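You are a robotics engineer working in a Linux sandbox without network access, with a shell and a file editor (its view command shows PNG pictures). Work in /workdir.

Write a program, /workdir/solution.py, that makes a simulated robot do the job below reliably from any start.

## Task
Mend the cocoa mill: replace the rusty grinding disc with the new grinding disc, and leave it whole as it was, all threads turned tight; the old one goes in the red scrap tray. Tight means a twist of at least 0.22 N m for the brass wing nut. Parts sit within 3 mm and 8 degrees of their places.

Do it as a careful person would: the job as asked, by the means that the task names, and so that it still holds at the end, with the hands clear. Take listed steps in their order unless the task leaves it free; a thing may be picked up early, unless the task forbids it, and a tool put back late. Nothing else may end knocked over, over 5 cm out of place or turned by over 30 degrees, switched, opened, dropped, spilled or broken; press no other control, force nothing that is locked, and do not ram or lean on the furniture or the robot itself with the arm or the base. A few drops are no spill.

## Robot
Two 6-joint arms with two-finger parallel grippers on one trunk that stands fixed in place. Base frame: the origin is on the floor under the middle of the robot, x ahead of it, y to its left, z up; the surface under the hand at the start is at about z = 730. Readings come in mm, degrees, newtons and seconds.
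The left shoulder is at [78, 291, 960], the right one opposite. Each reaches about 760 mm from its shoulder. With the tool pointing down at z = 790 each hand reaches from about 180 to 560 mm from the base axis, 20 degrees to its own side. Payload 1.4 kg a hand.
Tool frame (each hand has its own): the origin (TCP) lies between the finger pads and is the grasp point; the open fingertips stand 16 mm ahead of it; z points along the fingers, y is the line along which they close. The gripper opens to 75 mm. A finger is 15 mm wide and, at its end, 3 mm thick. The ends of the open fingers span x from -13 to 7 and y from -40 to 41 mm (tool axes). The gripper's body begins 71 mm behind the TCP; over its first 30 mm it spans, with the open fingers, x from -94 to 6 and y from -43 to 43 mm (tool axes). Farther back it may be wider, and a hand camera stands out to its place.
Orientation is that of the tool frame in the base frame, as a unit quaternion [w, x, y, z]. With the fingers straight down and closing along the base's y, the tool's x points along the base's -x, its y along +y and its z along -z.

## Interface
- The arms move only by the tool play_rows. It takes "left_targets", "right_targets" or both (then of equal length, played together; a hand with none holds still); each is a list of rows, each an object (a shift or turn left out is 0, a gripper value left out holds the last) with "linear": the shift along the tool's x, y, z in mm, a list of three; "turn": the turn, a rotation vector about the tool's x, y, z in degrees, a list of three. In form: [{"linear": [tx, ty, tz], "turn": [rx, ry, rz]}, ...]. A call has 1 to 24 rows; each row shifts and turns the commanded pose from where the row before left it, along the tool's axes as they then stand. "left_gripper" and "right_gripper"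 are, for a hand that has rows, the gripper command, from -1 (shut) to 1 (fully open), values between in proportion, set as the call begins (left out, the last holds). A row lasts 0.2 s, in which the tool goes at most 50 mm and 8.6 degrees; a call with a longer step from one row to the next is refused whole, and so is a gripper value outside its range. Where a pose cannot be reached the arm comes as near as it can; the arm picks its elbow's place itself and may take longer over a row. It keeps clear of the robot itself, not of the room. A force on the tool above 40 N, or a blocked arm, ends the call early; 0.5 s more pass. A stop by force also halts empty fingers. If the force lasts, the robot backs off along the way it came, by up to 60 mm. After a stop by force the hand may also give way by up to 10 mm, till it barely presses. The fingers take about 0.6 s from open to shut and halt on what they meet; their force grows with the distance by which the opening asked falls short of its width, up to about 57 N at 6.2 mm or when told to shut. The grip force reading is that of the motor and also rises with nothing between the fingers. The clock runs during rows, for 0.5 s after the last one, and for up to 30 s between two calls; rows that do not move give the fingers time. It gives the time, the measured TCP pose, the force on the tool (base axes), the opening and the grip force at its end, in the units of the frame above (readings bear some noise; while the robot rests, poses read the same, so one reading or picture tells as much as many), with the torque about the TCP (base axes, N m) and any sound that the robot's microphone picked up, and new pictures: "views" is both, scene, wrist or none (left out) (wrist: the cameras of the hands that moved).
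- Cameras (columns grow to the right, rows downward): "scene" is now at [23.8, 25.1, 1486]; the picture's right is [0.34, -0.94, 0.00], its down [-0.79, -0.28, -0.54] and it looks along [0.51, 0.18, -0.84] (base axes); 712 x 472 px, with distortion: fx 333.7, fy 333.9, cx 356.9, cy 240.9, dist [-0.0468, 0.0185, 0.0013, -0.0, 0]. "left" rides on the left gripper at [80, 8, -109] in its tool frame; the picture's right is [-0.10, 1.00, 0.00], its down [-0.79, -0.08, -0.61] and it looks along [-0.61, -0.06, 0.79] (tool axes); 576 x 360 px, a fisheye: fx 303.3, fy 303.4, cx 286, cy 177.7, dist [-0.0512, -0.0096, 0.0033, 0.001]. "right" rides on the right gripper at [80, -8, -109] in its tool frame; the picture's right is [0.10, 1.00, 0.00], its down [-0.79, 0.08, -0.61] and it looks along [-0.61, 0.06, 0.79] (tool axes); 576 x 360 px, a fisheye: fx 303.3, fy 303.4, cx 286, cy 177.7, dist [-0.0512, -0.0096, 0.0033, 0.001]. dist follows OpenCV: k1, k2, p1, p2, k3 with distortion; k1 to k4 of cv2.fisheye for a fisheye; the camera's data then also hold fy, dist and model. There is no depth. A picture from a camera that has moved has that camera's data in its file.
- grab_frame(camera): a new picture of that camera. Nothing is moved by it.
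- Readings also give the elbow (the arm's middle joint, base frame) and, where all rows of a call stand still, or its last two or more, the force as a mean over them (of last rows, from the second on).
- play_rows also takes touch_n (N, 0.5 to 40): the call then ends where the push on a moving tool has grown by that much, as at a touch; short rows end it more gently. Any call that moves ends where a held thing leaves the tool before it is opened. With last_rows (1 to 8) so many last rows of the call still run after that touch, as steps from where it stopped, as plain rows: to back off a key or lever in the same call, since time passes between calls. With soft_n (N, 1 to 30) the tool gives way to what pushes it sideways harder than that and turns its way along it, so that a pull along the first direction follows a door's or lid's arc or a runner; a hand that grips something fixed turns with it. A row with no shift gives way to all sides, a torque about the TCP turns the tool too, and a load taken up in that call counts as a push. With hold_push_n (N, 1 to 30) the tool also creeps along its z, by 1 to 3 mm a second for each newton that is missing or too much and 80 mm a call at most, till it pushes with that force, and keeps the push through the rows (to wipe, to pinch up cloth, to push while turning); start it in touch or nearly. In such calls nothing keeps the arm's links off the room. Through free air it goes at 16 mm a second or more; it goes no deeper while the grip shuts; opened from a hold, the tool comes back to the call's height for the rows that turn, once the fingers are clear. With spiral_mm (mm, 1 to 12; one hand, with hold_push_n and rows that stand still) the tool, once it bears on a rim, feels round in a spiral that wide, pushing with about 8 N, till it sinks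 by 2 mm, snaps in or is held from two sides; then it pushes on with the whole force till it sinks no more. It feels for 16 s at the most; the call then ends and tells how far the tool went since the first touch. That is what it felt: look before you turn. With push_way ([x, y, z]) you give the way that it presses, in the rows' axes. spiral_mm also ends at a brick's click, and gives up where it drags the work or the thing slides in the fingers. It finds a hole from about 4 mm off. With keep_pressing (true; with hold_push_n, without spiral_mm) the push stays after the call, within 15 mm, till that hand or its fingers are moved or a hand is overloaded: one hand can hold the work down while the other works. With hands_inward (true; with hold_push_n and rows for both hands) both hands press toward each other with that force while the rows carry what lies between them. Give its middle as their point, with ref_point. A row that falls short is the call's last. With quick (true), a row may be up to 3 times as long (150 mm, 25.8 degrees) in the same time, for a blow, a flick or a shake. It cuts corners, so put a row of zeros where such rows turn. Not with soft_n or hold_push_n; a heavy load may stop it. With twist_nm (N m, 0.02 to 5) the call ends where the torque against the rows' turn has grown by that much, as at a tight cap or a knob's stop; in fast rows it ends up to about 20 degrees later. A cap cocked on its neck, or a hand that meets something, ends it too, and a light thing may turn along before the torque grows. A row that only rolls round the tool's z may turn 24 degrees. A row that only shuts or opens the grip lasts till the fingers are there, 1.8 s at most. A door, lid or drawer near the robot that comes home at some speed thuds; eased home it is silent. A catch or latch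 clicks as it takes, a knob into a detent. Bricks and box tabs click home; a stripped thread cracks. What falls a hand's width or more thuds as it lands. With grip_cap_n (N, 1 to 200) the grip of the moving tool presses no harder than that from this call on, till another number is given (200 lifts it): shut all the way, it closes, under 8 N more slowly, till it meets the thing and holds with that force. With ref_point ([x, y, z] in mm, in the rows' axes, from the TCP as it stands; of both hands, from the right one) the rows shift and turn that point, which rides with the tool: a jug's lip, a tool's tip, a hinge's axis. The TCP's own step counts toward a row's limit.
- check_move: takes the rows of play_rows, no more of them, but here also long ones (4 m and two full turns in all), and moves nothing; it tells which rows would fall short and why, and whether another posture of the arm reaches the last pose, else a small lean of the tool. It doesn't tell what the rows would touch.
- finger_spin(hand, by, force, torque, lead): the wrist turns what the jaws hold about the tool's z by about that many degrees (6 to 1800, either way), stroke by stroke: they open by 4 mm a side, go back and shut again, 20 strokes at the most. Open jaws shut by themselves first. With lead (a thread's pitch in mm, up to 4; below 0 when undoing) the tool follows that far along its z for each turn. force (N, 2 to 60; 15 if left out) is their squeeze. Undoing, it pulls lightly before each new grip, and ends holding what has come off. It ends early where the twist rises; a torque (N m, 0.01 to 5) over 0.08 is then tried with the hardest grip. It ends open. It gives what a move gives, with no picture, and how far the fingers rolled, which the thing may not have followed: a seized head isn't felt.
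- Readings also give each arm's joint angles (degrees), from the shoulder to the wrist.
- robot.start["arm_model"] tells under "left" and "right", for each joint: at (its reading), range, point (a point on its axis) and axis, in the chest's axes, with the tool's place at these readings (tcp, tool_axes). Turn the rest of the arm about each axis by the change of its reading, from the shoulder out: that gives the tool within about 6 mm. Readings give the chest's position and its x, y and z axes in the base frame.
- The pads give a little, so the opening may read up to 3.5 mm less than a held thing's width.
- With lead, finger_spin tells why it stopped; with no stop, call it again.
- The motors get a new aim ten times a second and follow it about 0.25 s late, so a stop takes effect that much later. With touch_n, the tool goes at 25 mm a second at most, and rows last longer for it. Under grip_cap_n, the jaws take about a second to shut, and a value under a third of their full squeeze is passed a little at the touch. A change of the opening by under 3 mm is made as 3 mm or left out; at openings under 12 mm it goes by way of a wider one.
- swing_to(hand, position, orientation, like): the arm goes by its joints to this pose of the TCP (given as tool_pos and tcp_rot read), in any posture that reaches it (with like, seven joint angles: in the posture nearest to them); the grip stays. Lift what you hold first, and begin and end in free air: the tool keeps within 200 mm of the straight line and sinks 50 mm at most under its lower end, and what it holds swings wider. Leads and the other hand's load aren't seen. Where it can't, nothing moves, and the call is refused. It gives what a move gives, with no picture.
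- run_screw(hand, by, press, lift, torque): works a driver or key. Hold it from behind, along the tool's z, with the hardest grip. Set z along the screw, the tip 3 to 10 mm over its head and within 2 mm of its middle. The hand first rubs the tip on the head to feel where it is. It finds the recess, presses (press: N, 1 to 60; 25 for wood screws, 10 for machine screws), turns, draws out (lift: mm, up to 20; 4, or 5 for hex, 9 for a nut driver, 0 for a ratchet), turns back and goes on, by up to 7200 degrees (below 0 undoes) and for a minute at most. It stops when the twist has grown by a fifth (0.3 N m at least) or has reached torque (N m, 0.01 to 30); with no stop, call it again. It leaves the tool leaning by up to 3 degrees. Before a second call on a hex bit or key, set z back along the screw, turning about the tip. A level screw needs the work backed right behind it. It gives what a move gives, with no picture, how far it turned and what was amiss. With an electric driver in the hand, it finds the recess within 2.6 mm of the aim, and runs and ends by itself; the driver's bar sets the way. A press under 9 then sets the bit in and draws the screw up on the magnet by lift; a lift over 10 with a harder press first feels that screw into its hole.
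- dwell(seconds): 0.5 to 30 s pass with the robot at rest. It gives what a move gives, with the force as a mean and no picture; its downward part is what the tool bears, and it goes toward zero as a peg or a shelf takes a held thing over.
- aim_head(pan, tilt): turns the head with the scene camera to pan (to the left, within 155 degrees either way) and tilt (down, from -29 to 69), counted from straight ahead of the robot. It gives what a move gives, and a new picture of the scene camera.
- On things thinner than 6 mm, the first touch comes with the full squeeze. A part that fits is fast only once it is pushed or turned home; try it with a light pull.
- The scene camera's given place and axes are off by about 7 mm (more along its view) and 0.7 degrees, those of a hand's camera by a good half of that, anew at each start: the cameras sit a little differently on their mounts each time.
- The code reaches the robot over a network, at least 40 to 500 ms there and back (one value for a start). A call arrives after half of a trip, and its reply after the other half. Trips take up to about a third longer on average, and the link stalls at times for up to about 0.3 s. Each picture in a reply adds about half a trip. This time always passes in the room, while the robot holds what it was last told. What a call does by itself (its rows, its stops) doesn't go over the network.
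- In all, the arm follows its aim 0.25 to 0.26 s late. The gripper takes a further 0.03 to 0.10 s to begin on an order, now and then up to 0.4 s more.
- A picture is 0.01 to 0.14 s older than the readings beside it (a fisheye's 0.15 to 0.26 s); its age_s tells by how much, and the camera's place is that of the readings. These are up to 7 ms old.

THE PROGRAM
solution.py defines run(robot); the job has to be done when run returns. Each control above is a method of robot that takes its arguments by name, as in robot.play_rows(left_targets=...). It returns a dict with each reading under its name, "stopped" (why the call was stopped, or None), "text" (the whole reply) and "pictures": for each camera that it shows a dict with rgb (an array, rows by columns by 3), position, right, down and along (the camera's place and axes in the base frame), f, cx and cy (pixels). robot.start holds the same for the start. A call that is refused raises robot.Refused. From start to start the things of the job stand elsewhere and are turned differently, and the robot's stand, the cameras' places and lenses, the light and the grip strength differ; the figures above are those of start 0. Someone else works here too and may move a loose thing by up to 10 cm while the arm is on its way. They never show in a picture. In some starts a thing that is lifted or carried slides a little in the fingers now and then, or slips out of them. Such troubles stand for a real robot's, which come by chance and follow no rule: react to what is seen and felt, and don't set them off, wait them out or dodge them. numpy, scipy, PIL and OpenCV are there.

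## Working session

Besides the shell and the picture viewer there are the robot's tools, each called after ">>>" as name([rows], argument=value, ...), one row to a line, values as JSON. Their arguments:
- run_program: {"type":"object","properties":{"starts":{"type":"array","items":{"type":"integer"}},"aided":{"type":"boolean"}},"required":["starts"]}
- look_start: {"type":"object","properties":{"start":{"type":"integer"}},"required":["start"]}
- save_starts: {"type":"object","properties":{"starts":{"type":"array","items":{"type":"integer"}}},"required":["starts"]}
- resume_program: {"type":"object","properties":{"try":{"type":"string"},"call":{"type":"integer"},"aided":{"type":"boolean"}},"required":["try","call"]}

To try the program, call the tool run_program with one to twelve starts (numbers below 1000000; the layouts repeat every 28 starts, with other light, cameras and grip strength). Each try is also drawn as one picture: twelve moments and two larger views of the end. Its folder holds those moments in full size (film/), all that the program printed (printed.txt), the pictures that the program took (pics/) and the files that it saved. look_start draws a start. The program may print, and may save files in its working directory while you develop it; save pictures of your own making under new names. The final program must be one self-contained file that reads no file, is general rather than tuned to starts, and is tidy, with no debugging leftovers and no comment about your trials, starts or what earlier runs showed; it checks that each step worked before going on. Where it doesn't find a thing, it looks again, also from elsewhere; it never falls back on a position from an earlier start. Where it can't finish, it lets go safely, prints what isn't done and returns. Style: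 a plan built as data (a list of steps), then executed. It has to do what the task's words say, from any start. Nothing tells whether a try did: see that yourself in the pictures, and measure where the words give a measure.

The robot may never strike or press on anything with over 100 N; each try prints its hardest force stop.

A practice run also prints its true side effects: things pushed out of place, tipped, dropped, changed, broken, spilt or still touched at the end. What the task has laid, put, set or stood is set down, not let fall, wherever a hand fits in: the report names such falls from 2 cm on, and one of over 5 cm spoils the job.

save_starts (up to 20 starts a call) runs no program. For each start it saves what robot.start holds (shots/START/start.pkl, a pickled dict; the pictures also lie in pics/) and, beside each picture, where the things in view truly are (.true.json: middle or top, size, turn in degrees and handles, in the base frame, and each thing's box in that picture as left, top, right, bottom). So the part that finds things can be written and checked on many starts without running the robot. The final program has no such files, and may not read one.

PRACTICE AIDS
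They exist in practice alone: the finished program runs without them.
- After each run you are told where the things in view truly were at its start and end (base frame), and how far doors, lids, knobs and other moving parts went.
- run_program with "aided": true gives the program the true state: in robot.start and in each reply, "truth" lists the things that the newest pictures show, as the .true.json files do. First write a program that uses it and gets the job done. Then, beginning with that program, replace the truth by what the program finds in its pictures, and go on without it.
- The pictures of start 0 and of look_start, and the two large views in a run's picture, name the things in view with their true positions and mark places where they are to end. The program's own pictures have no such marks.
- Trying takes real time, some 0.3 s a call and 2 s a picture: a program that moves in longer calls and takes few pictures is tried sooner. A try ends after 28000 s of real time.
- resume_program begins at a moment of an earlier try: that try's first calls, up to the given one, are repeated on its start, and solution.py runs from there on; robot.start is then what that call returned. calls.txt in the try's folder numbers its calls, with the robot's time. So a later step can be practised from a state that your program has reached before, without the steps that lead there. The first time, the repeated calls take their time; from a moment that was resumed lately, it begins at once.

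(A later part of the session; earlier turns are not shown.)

```bash
cd /workdir && cat src/a_geo.py src/b_cam.py src/c_shape.py src/d_fit.py src/e_models.py
```

```text
import copy
import itertools

import numpy as np
import cv2
from scipy import ndimage
from scipy.spatial import ConvexHull
from scipy.spatial.transform import Rotation

UP = np.array([0.0, 0.0, 1.0])


def rot(vector):
    """Rotation matrix of a rotation vector in degrees."""
    return cv2.Rodrigues(np.radians(np.asarray(vector, float)))[0]


def rotvec(matrix):
    """Rotation vector in degrees of a rotation matrix."""
    return Rotation.from_matrix(matrix).as_rotvec(degrees=True)


def pose(position=(0, 0, 0), turn=None):
    T = np.eye(4)
    T[:3, 3] = position
    if turn is not None:
        T[:3, :3] = turn if np.ndim(turn) == 2 else rot(turn)
    return T


def inv(T):
    return pose(-T[:3, :3].T @ T[:3, 3], T[:3, :3].T)


def apply(T, points):
    return np.asarray(points, float) @ T[:3, :3].T + T[:3, 3]


def unit(v):
    return v / np.maximum(np.linalg.norm(v, axis=-1, keepdims=True), 1e-9)


def wrap(angle, period=360.0):
    return (angle + period / 2) % period - period / 2


class Chain:
    """An arm's kinematics in the base frame."""

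    USED = [0, 1, 3, 4, 5, 6]

    def __init__(self, start, side):
        model = start["arm_model"][side]
        chest = pose(start["chest position"], np.array(start["chest axes"]).T)
        self.zero = np.array(model["at"])[self.USED]
        self.limits = np.array(model["range"])[self.USED]
        self.points = apply(chest, model["point"])[self.USED]
        self.axes = unit((np.array(model["axis"]) @ chest[:3, :3].T)[self.USED])
        axes = Rotation.from_matrix(np.array(model["tool_axes"]).T).as_matrix()
        self.tool = chest @ pose(model["tcp"], axes)
        self.base = self.points[0]

    def forward(self, q):
        """The tool's pose, and each joint's axis and a point on it."""
        T, points, axes = np.eye(4), [], []
        for point, axis, turn in zip(self.points, self.axes, q - self.zero):
            points.append(apply(T, point))
            axes.append(T[:3, :3] @ axis)
            R = rot(axis * turn)
            T = T @ pose(point - R @ point, R)
        return T @ self.tool, np.array(points), np.array(axes)

    def solve(self, T, q=None):
        """Joint angles for a pose, and how many degrees they stay within their limits."""
        q = self.zero.copy() if q is None else np.array(q, float)
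        for _ in range(40):
            now, points, axes = self.forward(q)
            miss = np.r_[T[:3, 3] - now[:3, 3], 3 * rotvec(T[:3, :3] @ now[:3, :3].T)]
            if np.abs(miss).max() < 0.05:
                return q, min((q - self.limits[:, 0]).min(), (self.limits[:, 1] - q).min())
            J = np.vstack([np.radians(np.cross(axes, now[:3, 3] - points).T), 3 * axes.T])
            step = np.linalg.solve(J.T @ J + 0.01 * np.eye(6), J.T @ miss)
            q += step * min(1, 25 / np.abs(step).max())
            q[2] = max(q[2], 15)
        return q, -20 - np.linalg.norm(miss)


class Lens:
    """Projection of a camera: x to the picture's right, y down, z along the view."""

    def __init__(self, picture):
        self.focal = np.array([picture["f"], picture.get("fy", picture["f"])])
        self.centre = np.array([picture["cx"], picture["cy"]])
        self.dist = np.r_[np.asarray(picture.get("dist", []), float), np.zeros(5)]
        self.fisheye = picture.get("model") == "fisheye"
        self.height, self.width = picture["rgb"].shape[:2]
        self._rays = None

    def project(self, P):
        k = self.dist
        if self.fisheye:
            r = np.maximum(np.hypot(P[..., 0], P[..., 1]), 1e-9)
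            t = np.minimum(np.arctan2(r, P[..., 2]), 1.5)
            t2 = t * t
            scale = t * (1 + t2 * (k[0] + t2 * (k[1] + t2 * (k[2] + t2 * k[3])))) / r
            return P[..., :2] * scale[..., None] * self.focal + self.centre
        xy = np.clip(P[..., :2] / np.maximum(P[..., 2:], 1e-6), -2, 2)
        x, y = xy[..., 0], xy[..., 1]
        r2 = x * x + y * y
        g = 1 + r2 * (k[0] + r2 * (k[1] + r2 * k[4]))
        u = x * g + 2 * k[2] * x * y + k[3] * (r2 + 2 * x * x)
        v = y * g + k[2] * (r2 + 2 * y * y) + 2 * k[3] * x * y
        return np.stack([u, v], -1) * self.focal + self.centre

    def ray(self, pixels):
        goal = (np.asarray(pixels, float) - self.centre) / self.focal
        guess = goal.copy()
        for _ in range(8):
            if self.fisheye:
                t = np.maximum(np.linalg.norm(guess, axis=-1, keepdims=True), 1e-9)
                P = np.concatenate([guess * np.sin(t) / t, np.cos(t)], -1)
            else:
                P = np.concatenate([guess, np.ones_like(guess[..., :1])], -1)
            guess += goal - (self.project(P) - self.centre) / self.focal
        return unit(P)

    def rays(self):
        if self._rays is None:
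            self._rays = self.ray(np.dstack(np.meshgrid(np.arange(self.width), np.arange(self.height))))
        return self._rays

    def shows(self, pixels, margin=2):
        return ((pixels[..., 0] >= margin) & (pixels[..., 0] <= self.width - 1 - margin)
                & (pixels[..., 1] >= margin) & (pixels[..., 1] <= self.height - 1 - margin))


def camera_pose(picture):
    axes = np.array([picture["right"], picture["down"], picture["along"]], float).T
    return pose(picture["position"], Rotation.from_matrix(axes).as_matrix())


# How each material looks against steel: lightness where it is sure, log(red / green), log(green / blue).
TINT = {"table": (0, -0.27, 0.07), "steel": (0, 0.0, 0.0), "wood": (0, 0.32, 0.45), "brass": (0, 0.2, 0.9),
        "rust": (0, 0.5, 0.25), "red": (0, 0.95, 0.0), "finger": (-1.5, 0.0, 0.0)}


class Solid:
    """A convex piece of a thing, with points along its edges."""

    def __init__(self, corners, material, bores=(), traced=True):
        corners = np.asarray(corners, float)
        hull = ConvexHull(corners)
        self.corners = corners[hull.vertices]
        self.tint = np.array(TINT[material])
        self.planes = np.unique(hull.equations.round(5), axis=0)
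        self.middle = (corners.min(0) + corners.max(0)) / 2
        self.radius = np.linalg.norm(corners - self.middle, axis=1).max()
        rows = []
        for i, face in enumerate(hull.simplices if traced else []):
            for k, j in enumerate(hull.neighbors[i]):
                a, b = hull.equations[i, :3], hull.equations[j, :3]
                if j > i and a @ b < 0.9999:
                    p, q = corners[np.delete(face, k)]
                    rows += self._along(p, q, a, b, a @ b < 0.75)
        for ring in bores:
            for p, q in zip(ring, np.roll(ring, 1, 0)):
                rows += self._along(p, q, UP, UP, True)
        self.edges = np.array(rows).reshape(-1, 13)

    @staticmethod
    def _along(p, q, a, b, sharp):
        n = int(np.ceil(np.linalg.norm(q - p) / 2.5))
        return [np.r_[p + (q - p) * (i + 0.5) / n, (q - p) / n, a, b, sharp] for i in range(n)]

    def entry(self, eye, rays):
        """How far each ray goes before it enters the piece; infinity if it misses."""
        depth = np.full(len(rays), np.inf)
        to = self.middle - eye
        along = rays @ to
        near = np.flatnonzero(to @ to - along * np.abs(along) < self.radius ** 2)
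        rate = rays[near] @ self.planes[:, :3].T
        t = -(self.planes[:, :3] @ eye + self.planes[:, 3]) / np.where(np.abs(rate) < 1e-9, 1e-9, rate)
        enter = np.where(rate < 0, t, -np.inf).max(1)
        hit = (enter < np.where(rate >= 0, t, np.inf).min(1)) & (enter > 0)
        depth[near[hit]] = enter[hit]
        return depth


def ring(radius, z, y=0.0, sides=36):
    a = np.arange(sides) * 2 * np.pi / sides
    return np.c_[radius * np.cos(a), y + radius * np.sin(a), np.full(sides, z)]


def lathe(profile, material, y=0.0, sides=36, **more):
    return Solid(np.vstack([ring(r, z, y, sides) for r, z in profile]), material, **more)


def box(xs, ys, zs, material, **more):
    return Solid([(x, y, z) for x in xs for y in ys for z in zs], material, **more)


def cast(scene, rays):
    """Depth, tint and number of the first body on each ray from the camera; a scene lists (solids, pose)."""
    depth = np.full(len(rays), np.inf)
    tint = np.tile(TINT["table"], (len(rays), 1))
    body = np.full(len(rays), -1)
    for number, (solids, T) in enumerate(scene):
        eye, turned = inv(T)[:3, 3], rays @ T[:3, :3]
        for solid in solids:
            d = solid.entry(eye, turned)
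            first = d < depth
            depth[first], tint[first], body[first] = d[first], solid.tint, number
    return depth, tint, body


class Outline:
    """The edges of a body that a camera would see."""

    def __init__(self, lens, solids, T, others=()):
        edges = np.vstack([s.edges for s in solids])
        sight = inv(T)[:3, 3] - edges[:, :3]
        front_a, front_b = (sight * edges[:, 6:9]).sum(1) > 0, (sight * edges[:, 9:12]).sum(1) > 0
        edges = edges[(front_a != front_b) | (front_a & front_b & (edges[:, 12] > 0))]
        P = apply(T, edges[:, :3])
        pixels = lens.project(P)
        step = lens.project(P + edges[:, 3:6] @ T[:3, :3].T * 0.1) - pixels
        normals = unit(step[:, ::-1] * [1, -1])
        scene = [(solids, T), *others]
        seen = lens.shows(pixels, 3) & (cast(scene, unit(P))[0] > np.linalg.norm(P, axis=1) - 0.6)
        seen = np.flatnonzero(seen)
        before, behind = (cast(scene, lens.ray(pixels[seen] + s * normals[seen]))[1] for s in (-1.5, 1.5))
        dark = np.array([before[:, 0], behind[:, 0]]) < 0
        clear = dark.sum(0) == (solids[0].tint[0] < 0)
        seen, self.contrast = seen[clear], (behind - before)[clear]
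        self.points, self.pixels, self.normals = edges[seen, :3], pixels[seen], normals[seen]
        self.weights = np.minimum(np.linalg.norm(step[seen], axis=1) * 10 / 4, 1)

    def __len__(self):
        return len(self.points)


class Photo:
    """A picture, made ready for finding edges."""

    def __init__(self, picture, lens):
        self.lens = lens
        self.rgb = cv2.GaussianBlur(picture["rgb"].astype(np.float32), (0, 0), 0.7)
        log = np.log(self.rgb + 10)
        light = np.log(self.rgb.mean(2) + 10)
        self.tint = np.dstack([log[..., 0] - log[..., 1], log[..., 1] - log[..., 2]])
        self.features = np.dstack([light, cv2.GaussianBlur(self.tint, (0, 0), 0.6)])
        self._slopes = {}

    def slopes(self, blur):
        if blur not in self._slopes:
            smooth = cv2.GaussianBlur(self.features, (0, 0), blur) * (1 + blur / 2) if blur else self.features
            self._slopes[blur] = [cv2.Sobel(smooth, -1, *d) / 8 for d in ((1, 0), (0, 1))]
        return self._slopes[blur]

    @staticmethod
    def sample(image, pixels):
        return cv2.remap(image, pixels.astype(np.float32), None, cv2.INTER_LINEAR)

    def evidence(self, outline, pixels, blur=0):
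        """From 0 to 1, how much each of the pixels (edge points by trials) looks like its edge."""
        gx, gy = (self.sample(g, pixels) for g in self.slopes(blur))
        nx, ny = (outline.normals[:, k, None, None].astype(np.float32) for k in (0, 1))
        across, along = gx * nx + gy * ny, gy * nx - gx * ny
        way = unit(outline.contrast).astype(np.float32)[:, None]
        light = np.abs(across[..., 0])
        tinted = 1.2 * (across * way).sum(-1) + 0.35 * light
        plain = 0.8 * light + 0.5 * np.hypot(across[..., 1], across[..., 2])
        e = np.where(np.linalg.norm(outline.contrast, axis=1)[:, None] > 0.2, tinted, plain)
        e = np.maximum(e - 0.5 * np.sqrt((along * along).sum(-1)), 0)
        return e / (e + 0.04)

    def score(self, outline):
        if len(outline) < 8:
            return 0.0
        return float(np.average(self.evidence(outline, outline.pixels[:, None])[:, 0], weights=outline.weights))

    def match(self, outline, reach):
        """For each edge point the offset to the best edge nearby, and the trust in it."""
        offsets = np.arange(-2 * reach - 2, 2 * reach + 2.1, 0.5)
        pixels = outline.pixels[:, None] + offsets[:, None] * outline.normals[:, None]
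        e = self.evidence(outline, pixels)
        line = self.sample(self.rgb, pixels) ** 0.75
        steep = np.zeros_like(e)
        steep[:, 2:-2] = np.linalg.norm(line[:, 4:] - line[:, :-4], axis=-1)
        peak = (steep >= np.roll(steep, 1, 1)) & (steep > np.roll(steep, -1, 1))
        peak[:, :3] = peak[:, -3:] = False
        best = np.argmax(peak * e * np.exp(-0.5 * (offsets / reach) ** 2), 1).clip(1, len(offsets) - 2)
        i = np.arange(len(best))
        a, b, c = (steep[i, best + k] for k in (-1, 0, 1))
        fine = 0.25 * (a - c) / np.minimum(a - 2 * b + c, -1e-6)
        return offsets[best] + fine.clip(-0.5, 0.5), (peak * e)[i, best] ** 2 * outline.weights


def doubt(T, shift, turn):
    """The ways in which a pose may be off: columns of (shift, turn about the camera), one sigma each.

    shift (mm) and turn (degrees) are given along and about the axes of the frame T."""
    shifts = T[:3, :3] * shift
    turns = T[:3, :3] * np.radians(turn)
    return np.block([[shifts, np.cross(T[:3, 3], turns.T).T], [np.zeros((3, 3)), turns]])


def nudged(T, twist):
    """The pose after a screw motion."""
    v, w = twist[:3], twist[3:]
    wv = np.cross(w, v)
    return pose(v + wv / 2 + np.cross(w, wv) / 6, np.degrees(w)) @ T


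def pixel_rates(lens, P, ways):
    """How the pixels of the points move with each of the ways: points by 2 by ways."""
    motion = ways[:3].T[None] + np.cross(ways[3:].T[None], P[:, None])
    return ((lens.project(P[:, None] + 0.01 * motion) - lens.project(P)[:, None]) * 100).transpose(0, 2, 1)


class Fit:
    """The pose of a body in the camera's frame, drawn onto the edges of a photo."""

    def __init__(self, photo, solids, guess, ways, others=(), z=None, reaches=(4, 3, 2, 1.5, 1.2, 1.2)):
        z = np.zeros(ways.shape[1]) if z is None else z.copy()
        self.score, self.length, self.pose, self.z = 0.0, 0.0, guess, z
        for reach in reaches:
            T = nudged(guess, ways @ z)
            outline = Outline(photo.lens, solids, T, others)
            if len(outline) < 12:
                return
            offset, trust = photo.match(outline, reach)
            J = np.einsum("ni,nik->nk", outline.normals, pixel_rates(photo.lens, apply(T, outline.points), ways))
            step = np.zeros(len(z))
            for _ in range(5):
                w = 2 * trust / (1 + ((offset - J @ step) / (0.7 * reach)) ** 2) ** 2 / max(1, reach / 2)
                H = (J.T * w) @ J + np.eye(len(z))
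                step = np.linalg.solve(H, (J.T * w) @ offset - z)
            z += step
        self.pose = nudged(guess, ways @ z)
        self.outline = Outline(photo.lens, solids, self.pose, others)
        self.score, self.length = photo.score(self.outline), self.outline.weights.sum()
        self.covariance = np.linalg.inv(H)

    @property
    def merit(self):
        return self.score - 0.002 * self.z @ self.z


def search(photo, solids, guess, ways, others=(), tries=4):
    """The best fit within three sigmas of the guess."""
    outline = Outline(photo.lens, solids, guess, others)
    if len(outline) < 12:
        return Fit(photo, solids, guess, ways, others)
    J = pixel_rates(photo.lens, apply(guess, outline.points), ways)
    across = np.einsum("ni,nik->nk", outline.normals, J)
    power, modes = np.linalg.eigh((across.T * outline.weights) @ across / outline.weights.sum())
    spread, modes = np.sqrt(np.maximum(power[::-1], 0)), modes[:, ::-1]
    pitch = 1.5
    while np.prod(2 * np.floor(3 * spread / pitch) + 1) > 6000:
        pitch *= 1.1
    axes = [np.arange(-np.floor(3 * s / pitch), np.floor(3 * s / pitch) + 1) * pitch / max(s, 1e-6) for s in spread]
    grid = np.stack(np.meshgrid(*axes), -1).reshape(-1, len(axes))
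    grid = grid[(grid ** 2).sum(1) <= 11] @ modes.T
    blur = float(np.clip(round(pitch * 0.8), 1, 4))
    merit = np.concatenate([
        outline.weights @ photo.evidence(outline, outline.pixels[:, None] + (J @ part.T).transpose(0, 2, 1), blur)
        for part in np.array_split(grid, 1 + len(grid) // 500)])
    merit = merit / outline.weights.sum() - 0.002 * (grid ** 2).sum(1)
    fits = []
    while len(fits) < tries and merit.max() > -1:
        z = grid[merit.argmax()]
        fits.append(Fit(photo, solids, guess, ways, others, z))
        merit[np.linalg.norm((grid - z) @ modes * spread, axis=1) < 2.1 * pitch] = -2
    return max(fits, key=lambda fit: fit.merit)


# The parts, each in its own frame: millimetres, z up, the origin in the middle of its foot.
TABLE_Z = 730.0
STUD_Y, STUD_TOP, POST_TOP, BAR_TOP, STONE_TOP, SPINDLE_TOP, TRAY_FLOOR = 64.0, 97.0, 66.0, 89.0, 46.0, 60.0, 4.0


def wing(side):
    a = np.arange(16) * np.pi / 8
    edge = [(7, 3), (7, 11), *zip(15.2 + 6.1 * np.cos(a), 17 + 6.1 * np.sin(a))]
    return Solid([(x, side * y, z) for x in (-2.1, 2.1) for y, z in edge], "brass")


def disc_of(material):
    return [lathe([(45, 0), (45, 5.5)], material, sides=72), lathe([(15, 5.5), (15, 24)], material)]


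def squares(sections, material, rounding=0.0):
    """A solid through squares, each given by its half width and height."""
    arc = np.radians([0, 30, 60, 90])
    return Solid([(a * (half - rounding * (1 - np.cos(t))), b * (half - rounding * (1 - np.sin(t))), z)
                  for half, z in sections for a in (1, -1) for b in (1, -1) for t in arc], material)


NUT = [lathe([(9, 0), (9, 11)], "brass", bores=[ring(4.2, 11, sides=16)]), wing(1), wing(-1)]
TRAY_SHELL = [squares([(61, 0), (62, 21)], "red", rounding=8)]
TRAY = [box((-61, 61), (-61, 61), (0, TRAY_FLOOR), "red")] + [
    box(*sides, (0, 21), "red") for wall in ((59, 62), (-62, -59)) for sides in ((wall, (-58, 58)), ((-58, 58), wall))]
BRIDGE = [box((-11, 11), (-75, 75), (11, 23), "steel", bores=[ring(4.5, 23, y, 16) for y in (STUD_Y, -STUD_Y)]),
          lathe([(11.4, 35.3), (11.4, 46)], "steel"),
          lathe([(7, 23), (7, 35.3)], "steel", sides=12, traced=False)]
MILL = [box((-59.7, 59.7), (-75, 75), (0, 14), "wood"),
        lathe([(28, 14), (47, 39.8), (45, 45.4)], "steel", sides=72),
        squares([(6, 45), (6, 57.3), (3.6, SPINDLE_TOP - 0.5)], "steel"),
        Solid(np.vstack([ring(r, x, sides=24)[:, ::-1] + 21.3 * UP for r, x in ((10.8, 40), (19.3, 84))]), "steel")]
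for _y in (STUD_Y, -STUD_Y):
    BRIDGE += [lathe([(9.5, 0), (9.5, 11)], "steel", _y)]
    MILL += [box((-12, 12), np.sign(_y) * np.array([75, 98]), (0, 1.6), "steel"),
             box((-8.5, 8.5), np.sign(_y) * np.array([40, 60]), (26, 38.4), "steel"),
             lathe([(9.4, 23), (9.4, POST_TOP)], "steel", _y),
             lathe([(3.9, POST_TOP), (3.9, STUD_TOP - 1), (3.1, STUD_TOP)], "steel", _y, sides=24)]


def fingers(width):
    """The gripper in the tool's frame."""
    sections = [(14.6, 5.7, -6.3, 0.1, 2.8), (-9.5, 4.9, -24.5, 0.0, 7.5),
                (-41.0, 6.1, -62.1, 4.4, 19.1), (-57.0, 6.1, -90.0, 4.4, 25.0)]
    solids = []
    for side in (1, -1):
        cuts = [[(x, side * (width / 2 + y), z)
                 for x, y in ((front, inner), (back, inner), (front, outer), (back, min(outer, 8)))]
                for z, front, back, inner, outer in sections]
        solids += [Solid(cuts[k] + cuts[k + 1], "finger", traced=k < 2) for k in range(3)]
    return solids + [box((-94, 7), (-60, 60), (-120, -57), "finger", traced=False)]


def placed(solids, T):
    """Copies of the solids, moved by T."""
    out = [copy.copy(solid) for solid in solids]
    for s in out:
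        normals = s.planes[:, :3] @ T[:3, :3].T
        s.planes = np.c_[normals, s.planes[:, 3] - normals @ T[:3, 3]]
        s.middle, s.corners = apply(T, s.middle), apply(T, s.corners)
        turned = s.edges[:, 3:12].reshape(-1, 3) @ T[:3, :3].T
        s.edges = np.c_[apply(T, s.edges[:, :3]), turned.reshape(-1, 9), s.edges[:, 12]]
    return out
```

```bash
cd /workdir && cat src/f_arm.py src/g_view.py
```

```text
DOWN = np.diag([-1.0, 1.0, -1.0])
PINCH = np.array([-3.0, 0.0, 6.0])   # the point between the pads, near their ends, where things are held
FULL_OPENING = 75.0
STIFFNESS = np.array([1.4, 1.4, 1.4, 0.17, 0.17, 0.17])   # of the joints, N m per degree
LOWERING = np.array([0, 1, 1, -1, 0, 0])   # the way in which the joints turn as the hand comes down


def hand_at(point, yaw, lean=10.0):
    """The tool's pose with the pinch at a point, the camera looking toward yaw and the fingers leaning that way."""
    R = rot((0, 0, yaw)) @ rot((0, -lean, 0)) @ DOWN
    return pose(np.asarray(point) - R @ PINCH, R)


def raised(T, height):
    return pose(UP * height) @ T


def turned(T, centre, angle):
    """The pose after a turn about the upright through centre."""
    return pose(centre, (0, 0, angle)) @ pose(-np.asarray(centre)) @ T


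def heading(T):
    """The yaw of a tool's pose, as in hand_at, or of a part's pose."""
    return np.degrees(np.arctan2(-T[0, 1], T[1, 1]))


class Trouble(Exception):
    """A step went wrong."""


class Arm:
    """One arm. Poses are true ones: the motors' offsets, friction and sag are made up for here."""

    def __init__(self, robot, side):
        self.robot, self.side = robot, side
        self.chain = Chain(robot.start, side)
        self.friction = np.array([0.35, 1.1, 1.1, 0.7, 0.55, 0.7])   # degrees by which a moving joint trails
        self.offsets, self.bias, self.lead = np.zeros((3, 6))
        self.holds, self.load = None, 0.0
        self.checked = None     # the pose at which a picture last showed where the hand is
        self.idle_twists = []   # what the wrist's torque read while it turned a loose nut
        self.take(robot.start)
        self.aim, self.goal = self.read, self.pose
        picture = robot.start["pictures"][side]
        self.lens = Lens(picture)
        self.lensdata = np.r_[self.lens.focal, self.lens.centre, self.lens.dist]  #dev
        self.mount = search(Photo(picture, self.lens), fingers(self.width), inv(camera_pose(picture)) @ self.read,
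                            doubt(np.eye(4), (2.5, 2.5, 4.5), 0.25)).pose

    def take(self, reply):
        """Note the readings of a reply."""
        w, x, y, z = reply[self.side + "_tcp_rot"]
        self.read = pose(reply[self.side + "_tool_pos"], Rotation.from_quat([x, y, z, w]).as_matrix())
        self.motors = self.chain.solve(self.read, np.array(reply[self.side + "_joint angles"])[Chain.USED])[0]
        self.width = reply[self.side + "_width"]
        self.force = np.array(reply[self.side + "_contact_force"])
        self.torque = np.array(reply[self.side + "_wrist_torque"])

    @property
    def pose(self):
        return self.chain.forward(self.motors + self.offsets)[0]

    @property
    def pinch(self):
        return apply(self.pose, PINCH)

    @property
    def miss(self):
        """How far the pinch is from where it was last sent."""
        return self.pinch - apply(self.goal, PINCH)

    def seen_at(self, T):
        """Take T for the tool's true pose."""
        miss = self.goal @ inv(self.pose)
        self.offsets = self.chain.solve(T, self.motors + self.offsets)[0] - self.motors
        self.goal, self.checked = miss @ self.pose, T

    def unsure(self):
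        """A measure of how far the pose may be off; it grows with the way since the last picture."""
        if self.checked is None:
            return 1.8
        way = inv(self.checked) @ self.pose
        return min(1.0, 0.5 + np.linalg.norm(way[:3, 3]) / 200 + np.linalg.norm(rotvec(way[:3, :3])) / 200)

    def bearing(self, point):
        return np.degrees(np.arctan2(*(point[:2] - self.chain.base[:2])[::-1]))

    def swivel(self, T):
        """How far the hand is turned from looking away from the shoulder."""
        return wrap(heading(T) - self.bearing(apply(T, PINCH)))

    def room(self, T):
        """How many degrees the joints would stay within their limits at this pose."""
        turn = self.chain.axes[0, 2]
        q, margin = self.chain.solve(T, [turn * self.bearing(T[:3, 3]), 35, 80, 60, 90, -turn * self.swivel(T)])
        return min(margin, (q[2] - 20) / 2)

    def rows(self, aims):
        steps = [inv(a) @ b for a, b in zip([self.aim, *aims], aims)]
        return {self.side + "_targets": [{"linear": s[:3, 3].tolist(), "turn": rotvec(s[:3, :3]).tolist()}
                                         for s in steps]}

    def reaches(self, poses):
        """Whether the robot itself finds the way through these poses free."""
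        try:
            return "short" not in self.robot.check_move(**self.rows(poses))["text"]
        except self.robot.Refused:
            return False

    def play(self, aims, opening=None, **options):
        """Send the motors' aims as rows; a stop or a fall short of them is trouble."""
        aims = self.within_row_limits(aims, 3 if options.get("quick") else 1)
        if opening is not None:
            options[self.side + "_gripper"] = 2 * opening / FULL_OPENING - 1
        for first in range(0, len(aims), 24):
            reply = self.robot.play_rows(**self.rows(aims[first:first + 24]), **options)
            self.aim = aims[:first + 24][-1]
            self.take(reply)
            if reply["stopped"] or "out of reach" in reply["text"]:
                self.aim, self.goal, self.lead = self.read, self.pose, np.zeros(6)
                raise Trouble(reply["stopped"] or "the arm could not reach a pose")

    def within_row_limits(self, aims, scale):
        out = []
        for last, aim in zip([self.aim, *aims], aims):
            shift, spin = aim[:3, 3] - last[:3, 3], rotvec(aim[:3, :3] @ last[:3, :3].T)
            n = int(max(np.linalg.norm(shift) / 48, np.linalg.norm(spin) / 8.4) / scale) + 1
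            out += [pose(last[:3, 3] + shift * t, rot(spin * t) @ last[:3, :3]) for t in np.arange(1, n + 1) / n]
        return out

    def aim_for(self, q, lead):
        """The motors' aims that bring the joints to q, with the load, when they arrive from the side of lead."""
        T, points, axes = self.chain.forward(q)
        sag = np.cross(axes, apply(T, PINCH) - points)[:, 2] / 1000 * self.load / STIFFNESS
        return q - self.offsets + self.bias + sag + lead * self.friction

    def move(self, *poses, pace=25.0, turn_pace=7.0, rest=1, free=True, **options):
        """Carry the pinch along straight lines through the poses; in free air, learn how the joints trail."""
        q = self.chain.solve(self.goal, self.motors + self.offsets)[0]
        aims, last, lead, run = [], self.goal, self.lead, np.zeros(6)
        for T in poses:
            a, b, spin = apply(last, PINCH), apply(T, PINCH), rotvec(T[:3, :3] @ last[:3, :3].T)
            n = int(max(np.linalg.norm(b - a) / pace, np.linalg.norm(spin) / turn_pace)) + 1
            for t in np.arange(1, n + 1) / n:
                R = rot(spin * t) @ last[:3, :3]
                ahead, margin = self.chain.solve(pose(a + (b - a) * t - R @ PINCH, R), q)
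                if margin < -8:
                    raise Trouble("a pose is out of reach")
                lead = np.clip(lead + (ahead - q) / 0.2, -1, 1)
                run = np.where(run * (ahead - q) > 0, run, 0) + ahead - q
                q = ahead
                aims.append(self.chain.forward(self.aim_for(q, lead))[0])
            last = T
        self.goal, self.lead = last, lead
        self.play(aims + aims[-1:] * rest, **options)
        if free:
            lack = np.where(np.abs(run) > 1.5, q - self.offsets - self.motors, 0).clip(-1.5, 1.5)
            self.bias = self.bias + 0.4 * lack
            self.friction = (self.friction + 0.15 * lead * lack).clip(0.1, 2.0)

    def trim(self, T, depth=0.0):
        """Back off and come down on a pose anew, aiming off by what was lacking, and go on by depth.

        Every joint arrives from its own side and on the move, so that it trails alike each time."""
        now = self.chain.solve(self.aim, self.motors)[0]
        q = self.chain.solve(self.goal, self.motors + self.offsets)[0]
        self.bias = self.bias + now - self.aim_for(q, self.lead) + 0.7 * (q - self.offsets - self.motors)
        self.goal, self.lead = raised(T, -depth), np.where(LOWERING, LOWERING, np.where(self.lead < 0, -1, 1))
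        q = self.chain.solve(T, q)[0]
        down = self.chain.solve(raised(T, -1), q)[0] - q
        aim, run_up = self.aim_for(q, self.lead), -self.lead * (2 * self.friction + 0.9)
        back = aim - 6 * down + run_up
        path = [np.where(LOWERING, back, now)] * 2 + [back - run_up * t for t in (0, 0, 0.4, 0.8, 1)]
        path += [aim + down * s for s in np.linspace(-4, depth, int(depth / 2) + 3)]
        self.play([self.chain.forward(q)[0] for q in path + path[-1:]])

    def grip(self, opening, rows=4):
        self.play([self.aim] * rows, opening)

    def swing(self, T):
        """Go to a pose in free air; the motors' aim is known exactly afterwards."""
        x, y, z, w = Rotation.from_matrix(T[:3, :3]).as_quat()
        reply = self.robot.swing_to(hand=self.side, position=T[:3, 3].tolist(), orientation=[w, x, y, z],
                                    like=np.insert(self.motors, 2, 0).tolist())
        self.take(reply)
        self.aim = self.read if reply["stopped"] else T
        self.goal, self.bias, self.lead = self.pose, np.zeros(6), np.zeros(6)


CELL = 3.0
GRID = np.dstack(np.meshgrid(np.arange(60, 780, CELL), np.arange(-560, 560, CELL), indexing="ij"))
MATERIALS = [name for name in TINT if name != "finger"]


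def cells(points):
    """The rows and columns of the top view in which the points lie."""
    index = np.round((points[..., :2] - GRID[0, 0]) / CELL).astype(int).clip(0, np.array(GRID.shape[:2]) - 1)
    return index[..., 0], index[..., 1]


def on_table(xy, height=0.0):
    return np.concatenate([xy, np.full((*np.shape(xy)[:-1], 1), TABLE_Z + height)], -1)


class View:
    """A picture, with what is known of where it was taken from: world carries the base frame into the camera's."""

    def __init__(self, picture, lens, world, ways, hand=()):
        self.photo, self.lens = Photo(picture, lens), lens
        self.world, self.ways, self.hand = world, ways, list(hand)

    def scene(self, things):
        return self.hand + [(thing.solids, self.world @ thing.pose) for thing in things]

    def fit(self, solids, T, shift=0.0, turn=0.0, among=()):
        """The best fit of a body near the pose T; it may be off by shift and turn, along and about its own axes."""
        own = doubt(self.world @ T, shift, turn)
        ways = np.hstack([self.ways, own[:, np.abs(own).any(0)]])
        return search(self.photo, solids, self.world @ T, ways, self.scene(among))

    def accept(self, fit):
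        """Correct the view by a fit and return the body's pose."""
        self.world = nudged(self.world, self.ways @ fit.z[:6])
        left, modes = np.linalg.eigh(fit.covariance[:6, :6])
        self.ways = self.ways @ modes * np.sqrt(np.clip(4 * left, 0, 1))
        return inv(self.world) @ fit.pose

    def top(self, height=0.0, among=()):
        """The picture's tints as from above, against steel, and where neither the hand nor a known thing hides them."""
        P = apply(self.world, on_table(GRID, height))
        pixels = self.lens.project(P)
        shown = self.lens.shows(pixels) & (unit(P)[..., 2] > 0.55) & (inv(self.world)[2, 3] - TABLE_Z
                                                                       > 0.35 * np.linalg.norm(P, axis=-1))
        shown[shown] = cast(self.scene(among), unit(P[shown]))[2] < 0
        tint = self.photo.sample(self.photo.features, pixels)[..., 1:]
        known = tint[shown]
        table = np.median(known[known[:, 0] <= np.percentile(known[:, 0], 30)], 0)
        for _ in range(3):
            apart = np.linalg.norm(known - table, axis=1)
            table = known[apart <= max(0.1, apart.min())].mean(0)
        return tint - table + TINT["table"][1:], shown

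    def candidates(self, solids, poses, radius, among=(), count=3):
        """Shift each of the poses over the table, by up to radius, to where the body's colours fit best."""
        height = min(np.ptp(apply(poses[0], np.vstack([s.corners for s in solids]))[:, 2]) / 2, 14)
        tint, shown = self.top(height, among)
        tints = np.array([TINT[name] for name in MATERIALS])
        like = np.exp(-np.linalg.norm(tint[..., None, :] - tints[:, 1:], axis=-1) / 0.05)
        like = (like / like.sum(-1, keepdims=True) * shown[..., None]).astype(np.float32)
        size = max(np.linalg.norm(s.corners, axis=1).max() for s in solids) + 20
        steps = np.arange(-int(size / CELL), int(size / CELL) + 1) * CELL
        patch = np.dstack(np.meshgrid(steps, steps, indexing="ij"))
        found = []
        for T in poses:
            rays = unit(apply(self.world, on_table(patch + T[:2, 3], height))).reshape(-1, 3)
            _, seen, body = cast([(solids, self.world @ T)], rays)
            seen, body = seen.reshape(*patch.shape[:2], 3), (body == 0).reshape(patch.shape[:2])
            rim = ndimage.binary_dilation(body, iterations=3) & ~ndimage.binary_dilation(body)
            score = 0
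            for k, material in enumerate(tints):
                weight = 0.65 * (body & (seen == material).all(-1)) / body.sum() if k else 0.35 * rim / rim.sum()
                if weight.any():
                    score = score + cv2.filter2D(like[..., k], -1, weight, borderType=cv2.BORDER_CONSTANT)
            score = score * (np.linalg.norm(GRID - T[:2, 3], axis=-1) < radius)
            for _ in range(2):
                best = np.unravel_index(score.argmax(), score.shape)
                found.append((score[best], pose((*GRID[best], T[2, 3]), T[:3, :3])))
                score[np.linalg.norm(GRID - GRID[best], axis=-1) < 30] = 0
        return sorted(found, key=lambda item: -item[0])[:count]
```

```bash
cd /workdir && cat src/h_bench.py
```

```text
def level(T, z):
    """The pose set upright at a height."""
    return pose((*T[:2, 3], z), (0, 0, heading(T)))


def hand_points(opening):
    """Points on the outside of the fingers, the gripper's body and the camera, in the tool's frame."""
    body = box((-94, 7), (-62, 62), (-100, -60), "finger")
    camera = box((45, 100), (-25, 25), (-130, -92), "finger")
    return np.vstack([solid.edges[::2, :3] for solid in [*fingers(opening), body, camera]])


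class Thing:
    """A thing of the job, and where it is believed to be."""

    def __init__(self, name, solids, period, pinch=0.0, width=0.0, weight=0.0, holes=(0,)):
        self.name, self.solids = name, solids
        self.shell = solids     # the solids by whose edges it is recognised
        self.period = period    # the turn after which it looks the same; 0 for a round thing
        self.pinch, self.width, self.weight = pinch, width, weight
        self.points = np.vstack([solid.edges[::2, :3] for solid in solids])
        self.holes = np.array([(0, y, 0) for y in holes])
        self.pose, self.in_hand, self.mounted = None, None, False
        self.slack = 12.0       # by how many millimetres the pose may be off

    def yaws(self, step=15):
        return range(0, self.period or 1, step)


class Bench:
    """The table with the things on it, as the cameras show it."""

    def __init__(self, robot):
        self.robot = robot
        self.arms = [Arm(robot, "left"), Arm(robot, "right")]
        self.mill = Thing("mill", MILL, 360)
        self.tray = Thing("scrap tray", TRAY, 90)
        self.tray.shell = TRAY_SHELL
        self.old = Thing("rusty disc", disc_of("rust"), 0, 18, 30, 4.0)
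        self.new = Thing("new disc", disc_of("steel"), 0, 18, 30, 4.0)
        self.bridge = Thing("bridge", BRIDGE, 180, 39, 23, 3.5, (STUD_Y, -STUD_Y))
        self.nuts = [Thing(name + " wing nut", NUT, 180, 17, 42, 0.3) for name in ("first", "second")]
        self.things = [self.mill, self.tray, self.old, self.new, self.bridge, *self.nuts]
        self.bare = np.zeros(GRID.shape[:2], bool)

    def at(self, y, z, yaw=0.0):
        """A pose in the mill's frame."""
        return self.mill.pose @ pose((0, y, z), (0, 0, yaw))

    def standing(self, *but):
        return [t for t in self.things if t.pose is not None and t.in_hand is None and t not in but]

    @staticmethod
    def seated(part, height):
        return part.mounted and part.pose[2, 3] < TABLE_Z + height + 2.7

    def scrapped(self):
        return np.abs((inv(self.tray.pose) @ self.old.pose)[:2, 3]).max() < 22

    def rest(self, arm):
        """Take an arm out of the way."""
        side = np.sign(arm.chain.base[1])
        home = hand_at((260, side * 400, 950), side * 20)
        if np.linalg.norm(arm.pinch - apply(home, PINCH)) > 30:
            if self.mill.pose is None:
                arm.move(home)
            else:
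                self.travel(arm, home)
            arm.swing(home)

    # Seeing

    def head_view(self, pan=0.0, tilt=56.0):
        for arm in self.arms:
            if not arm.holds:
                self.rest(arm)
        self.robot.aim_head(pan=pan, tilt=tilt)
        picture = self.robot.grab_frame(camera="scene")["pictures"]["scene"]
        view = View(picture, Lens(picture), inv(camera_pose(picture)), doubt(np.eye(4), (5, 5, 7), 0.7))
        if self.mill.pose is not None and self.anchor(view):
            tint, shown = view.top()
            bare = (np.linalg.norm(ndimage.uniform_filter(tint, (3, 3, 1)) - TINT["table"][1:], axis=-1) < 0.13)
            self.bare = ndimage.binary_closing(bare & shown)
        return view

    def anchor(self, view, *but):
        """Correct a view by the mill, if it shows it."""
        mill = self.mill
        parts = [thing for thing in self.standing(*but) if thing.mounted]
        solids = sum((placed(part.solids, inv(mill.pose) @ part.pose) for part in parts), MILL)
        among = self.standing(mill, *parts)
        fit = view.fit(solids, mill.pose, among=among)
        if fit.score < 0.52 and fit.length > 60:
            start = view.candidates(solids, [mill.pose], 60, count=1)[0][1]
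            moved = copy.copy(view)
            moved.world = view.world @ start @ inv(mill.pose)
            fit = max(fit, moved.fit(solids, mill.pose, among=among), key=lambda f: f.score)
        view.say = '%.2f/%.0f' % (fit.score, fit.length)  #dev
        if fit.score < 0.45 or fit.length < 45:
            return False
        view.accept(fit)
        view.world = fit.pose @ inv(mill.pose)
        return True

    def spot(self, view, thing, near, radius):
        """The best fit of a thing within radius of a point, if there is a good one."""
        solids = thing.shell
        poses = [pose((*near[:2], TABLE_Z), (0, 0, yaw)) for yaw in thing.yaws()]
        fits = [(likeness, view.fit(solids, T, (4, 4, 0), (0, 0, 8 * bool(thing.period)), self.standing(thing)))
                for likeness, T in view.candidates(solids, poses, radius, self.standing(thing))]
        likeness, fit = max(fits, key=lambda item: item[0] + item[1].score)
        print('  spot', thing.name, '%.2f %.2f' % (likeness, fit.score), (inv(view.world) @ fit.pose)[:3, 3])  #dev
        return fit if likeness > 0.55 and fit.score > 0.45 else None

    def find(self, thing):
        """Find a thing that stands anywhere on the table."""
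        for pan, tilt in ((0, 56), (-25, 50), (25, 50), (0, 66)):
            view = self.head_view(pan, tilt)
            fit = self.spot(view, thing, (420, 0), 600)
            if fit:
                thing.pose, thing.slack = level(inv(view.world) @ fit.pose, TABLE_Z), 5.0
                return
        raise Trouble(f"the {thing.name} is not to be seen")

    def review(self):
        """Find again the loose things that are no longer where they were."""
        view = self.head_view()
        for thing in self.standing(self.mill):
            if not thing.mounted:
                fit = view.fit(thing.shell, thing.pose, (2, 2, 0), (0, 0, 3 * bool(thing.period)), self.standing(thing))
                print('  review', thing.name, '%.2f' % fit.score)  #dev
                if fit.score < 0.45 or abs(thing.pose[2, 3] - TABLE_Z) > TRAY_FLOOR:
                    self.find(thing)

    def look(self, arm, thing=None):
        """Correct the hand's pose, and those of what it holds and of a thing; say if the thing or the mill was seen."""
        picture = self.robot.grab_frame(camera=arm.side)["pictures"][arm.side]
        ways = arm.unsure() * doubt(arm.mount @ pose((-20, 0, -60)), 4, 1.5)
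        view = View(picture, arm.lens, arm.mount @ inv(arm.pose), ways, [(fingers(arm.width), arm.mount)])
        before = arm.pinch; say = ''  #dev
        if arm.holds:
            self.check_hold(arm, view)
            say += ' held %.2f' % self.held_score  #dev
        anchored = self.anchor(view, thing)
        seen = self.sight(view, thing) if thing else anchored
        say += ' %s %.2f' % (thing.name, self.sight_score) if thing else ''  #dev
        if anchored or seen:
            arm.seen_at(inv(view.world) @ arm.mount)
        if arm.holds:
            arm.holds.pose = arm.pose @ arm.holds.in_hand
        self.robot.note('look', side=arm.side, world=view.world, X=arm.mount, width=arm.width, poses={t.name: t.pose for t in self.things}, held=arm.holds and arm.holds.name, say=view.say + say, jump=arm.pinch - before)  #dev
        return seen

    def sight(self, view, thing):
        """Correct a thing's pose by a view, and the view by the thing."""
        turn = (0, 0, 10 * bool(thing.period))
        shift = (0.3, 0.3, 1.5) if thing.mounted else (thing.slack, thing.slack, 0)
        fit = view.fit(thing.shell, thing.pose, shift, turn, self.standing(thing))
        if fit.score < 0.45:
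            if thing.mounted:
                fits = [view.fit(thing.shell, thing.pose @ pose(turn=(0, 0, yaw)), (0.3, 0.3, 3), turn,
                                 self.standing(thing)) for yaw in thing.yaws(45)]
            else:
                fits = [self.spot(view, thing, thing.pose[:3, 3], 130) or fit]
            fit = max(fit, *fits, key=lambda f: f.score)
        self.sight_score = fit.score  #dev
        if fit.score < 0.4:
            return False
        if thing.mounted:
            T = inv(view.world) @ fit.pose
            thing.pose = pose((*thing.pose[:2, 3], T[2, 3]), (0, 0, heading(T) if thing.period else 0))
        else:
            thing.pose, thing.slack = level(view.accept(fit), thing.pose[2, 3]), 3.0
            view.world = fit.pose @ inv(thing.pose)
        return True

    def check_hold(self, arm, view):
        """See how a thing sits between the fingers."""
        thing = arm.holds
        for scale in (1, 3):
            ways = scale * doubt(arm.mount @ pose(PINCH), (1.5, 0.7, 1.5), (1.5, 3, 2))
            fit = search(view.photo, thing.solids, arm.mount @ thing.in_hand, ways, view.scene(self.standing()))
            if fit.score > 0.5:
                break
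        self.held_score = fit.score  #dev
        if fit.score < 0.4:
            raise Trouble(f"the {thing.name} is not in the hand as it should be")
        thing.in_hand = inv(arm.mount) @ fit.pose
        view.hand.append((thing.solids, fit.pose))

    # Finding room

    def heights(self, margin, *but):
        """The top view of what a hand has to pass over, widened by a margin."""
        top = np.where(self.bare, TABLE_Z, TABLE_Z + 22)
        backdrop = ~np.logical_or.accumulate(self.bare[::-1])[::-1] & (GRID[..., 0] > self.mill.pose[0, 3] + 150)
        top[backdrop & self.bare.any(0)] = TABLE_Z + 270
        for level_with in (False, True):
            for thing in self.things:
                for solid in thing.solids if thing.pose is not None else []:
                    corners = apply(thing.pose, solid.corners)
                    hull = cv2.convexHull(np.column_stack(cells(corners)[::-1]).astype(np.int32))
                    cover = cv2.fillConvexPoly(np.zeros(top.shape, np.uint8), hull, 1) > 0
                    if not level_with:
                        top[ndimage.binary_dilation(cover, iterations=4)] = TABLE_Z
                    elif thing in self.standing(*but):
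                        top[cover] = np.maximum(top[cover], corners[:, 2].max())
        top[GRID[..., 0] < 170] = 850
        size = 2 * round(margin / CELL) + 1
        return cv2.dilate(top, cv2.getStructuringElement(cv2.MORPH_ELLIPSE, (size, size)))

    @staticmethod
    def depth(top, points):
        """By how much the points have to rise to be over the heights."""
        return (top[cells(points)] - points[:, 2]).max()

    def travel(self, arm, T):
        """Go to a pose over whatever lies between, no higher than needed."""
        points = hand_points(arm.width)
        if arm.holds:
            points = np.vstack([points, apply(arm.holds.in_hand, arm.holds.points)])
        top, start = self.heights(18), arm.goal
        a, b = apply(start, PINCH), apply(T, PINCH)
        tilt_a, tilt_b = (rot((0, 0, -heading(P))) @ P[:3, :3] for P in (start, T))
        swivels = arm.swivel(start), arm.swivel(T)
        n = int(max(np.linalg.norm(b - a) / 12, abs(swivels[1] - swivels[0]) / 6)) + 2
        path = []
        for t in np.linspace(0, 1, n):
            point = a + (b - a) * t
            R = (rot((0, 0, arm.bearing(point) + np.interp(t, (0, 1), swivels)))
                 @ rot(rotvec(tilt_b @ tilt_a.T) * t) @ tilt_a)
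            path.append(pose(point - R @ PINCH, R))
        need = ndimage.maximum_filter1d([P[2, 3] + self.depth(top, apply(P, points)) + 25 for P in path], 3)
        need = np.minimum(np.maximum.accumulate(need), np.maximum.accumulate(need[::-1])[::-1])
        arm.move(*[raised(P, max(0, z - P[2, 3])) for P, z in zip(path, need)], T, rest=2)

    def allows(self, arm, thing, poses, top):
        """Whether the arm can have the thing at these poses of the tool, and come down on it from above."""
        points = hand_points(thing.width + 20)
        if any(self.depth(top, apply(T, points)) > -1 for T in poses):
            return False
        above = raised(poses[0], max(45, TABLE_Z + 115 + thing.pinch - poses[0][2, 3]))
        return all(arm.room(T) > 2 for T in (above, *poses)) and arm.reaches([above, *poses])

    def grasps(self, thing):
        """The arms and the tool's poses in the thing's frame with which it can be taken, the handiest first."""
        centre, options = apply(thing.pose, UP * thing.pinch), []
        for arm in self.arms:
            bearing, distance = arm.bearing(centre), np.linalg.norm(centre[:2] - arm.chain.base[:2])
            yaws = heading(thing.pose) + np.array([0, 180]) if thing.period else bearing + np.arange(-90, 91, 30)
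            for yaw, lean in itertools.product(yaws, (10, 17, 24, 32, 40, 0, -12)):
                cost = abs(lean - 10) + abs(wrap(yaw - bearing)) / 6 + distance / 12
                options.append((cost, arm, hand_at(centre + UP * max(0, lean - 17) / 12, yaw, lean)))
        top = self.heights(4, thing)
        for _, arm, T in sorted(options, key=lambda option: option[0]):
            if self.allows(arm, thing, [T], top):
                yield arm, inv(thing.pose) @ T

    @staticmethod
    def facing(arm, grasp, point, swivel):
        """The upright pose at a point for which the hand has this swivel."""
        return pose(point, (0, 0, arm.bearing(point) + swivel - heading(grasp)))

    def free_places(self, arm, thing, grasp):
        """Poses on the bare table near the mill, the roomiest first."""
        room = ndimage.distance_transform_edt(self.bare & (self.heights(0) <= TABLE_Z)) * CELL
        options = []
        for xy in GRID[::5, ::5][room[::5, ::5] > 30]:
            distance = np.linalg.norm(xy - self.mill.pose[:2, 3])
            for swivel in (0, -45, 45, -85, 85) if distance < 260 else ():
                place = self.facing(arm, grasp, on_table(xy), swivel)
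                gap = room[cells(apply(place, thing.points))].min()
                reach = np.linalg.norm(xy - arm.chain.base[:2])
                if gap > 18:
                    options.append((distance + 4 * max(0, 42 - gap) + abs(swivel) / 4 + abs(reach - 380) / 3, place))
        return [[place] for _, place in sorted(options, key=lambda option: option[0])]

    def place_for(self, arm, thing, grasp, places):
        """The first of the places to which the thing can be brought; each is a list of the poses that it goes through."""
        top = self.heights(4, thing)
        for poses in places(arm, thing, grasp)[:150]:
            if self.allows(arm, thing, [T @ grasp for T in poses], top):
                return poses[0]
        return None

    def route(self, thing, places):
        """An arm and a grasp with which a thing can be brought to one of the places, if there are any."""
        for arm, grasp in self.grasps(thing):
            if self.place_for(arm, thing, grasp, places) is not None:
                return arm, grasp
        return None

    def shared_places(self, arm, thing, grasp):
        """Free places, those first that both arms reach with ease."""
        def reach(poses):
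            return max(440, *(np.linalg.norm(poses[0][:2, 3] - each.chain.base[:2]) for each in self.arms))

        return sorted(self.free_places(arm, thing, grasp), key=reach)
```

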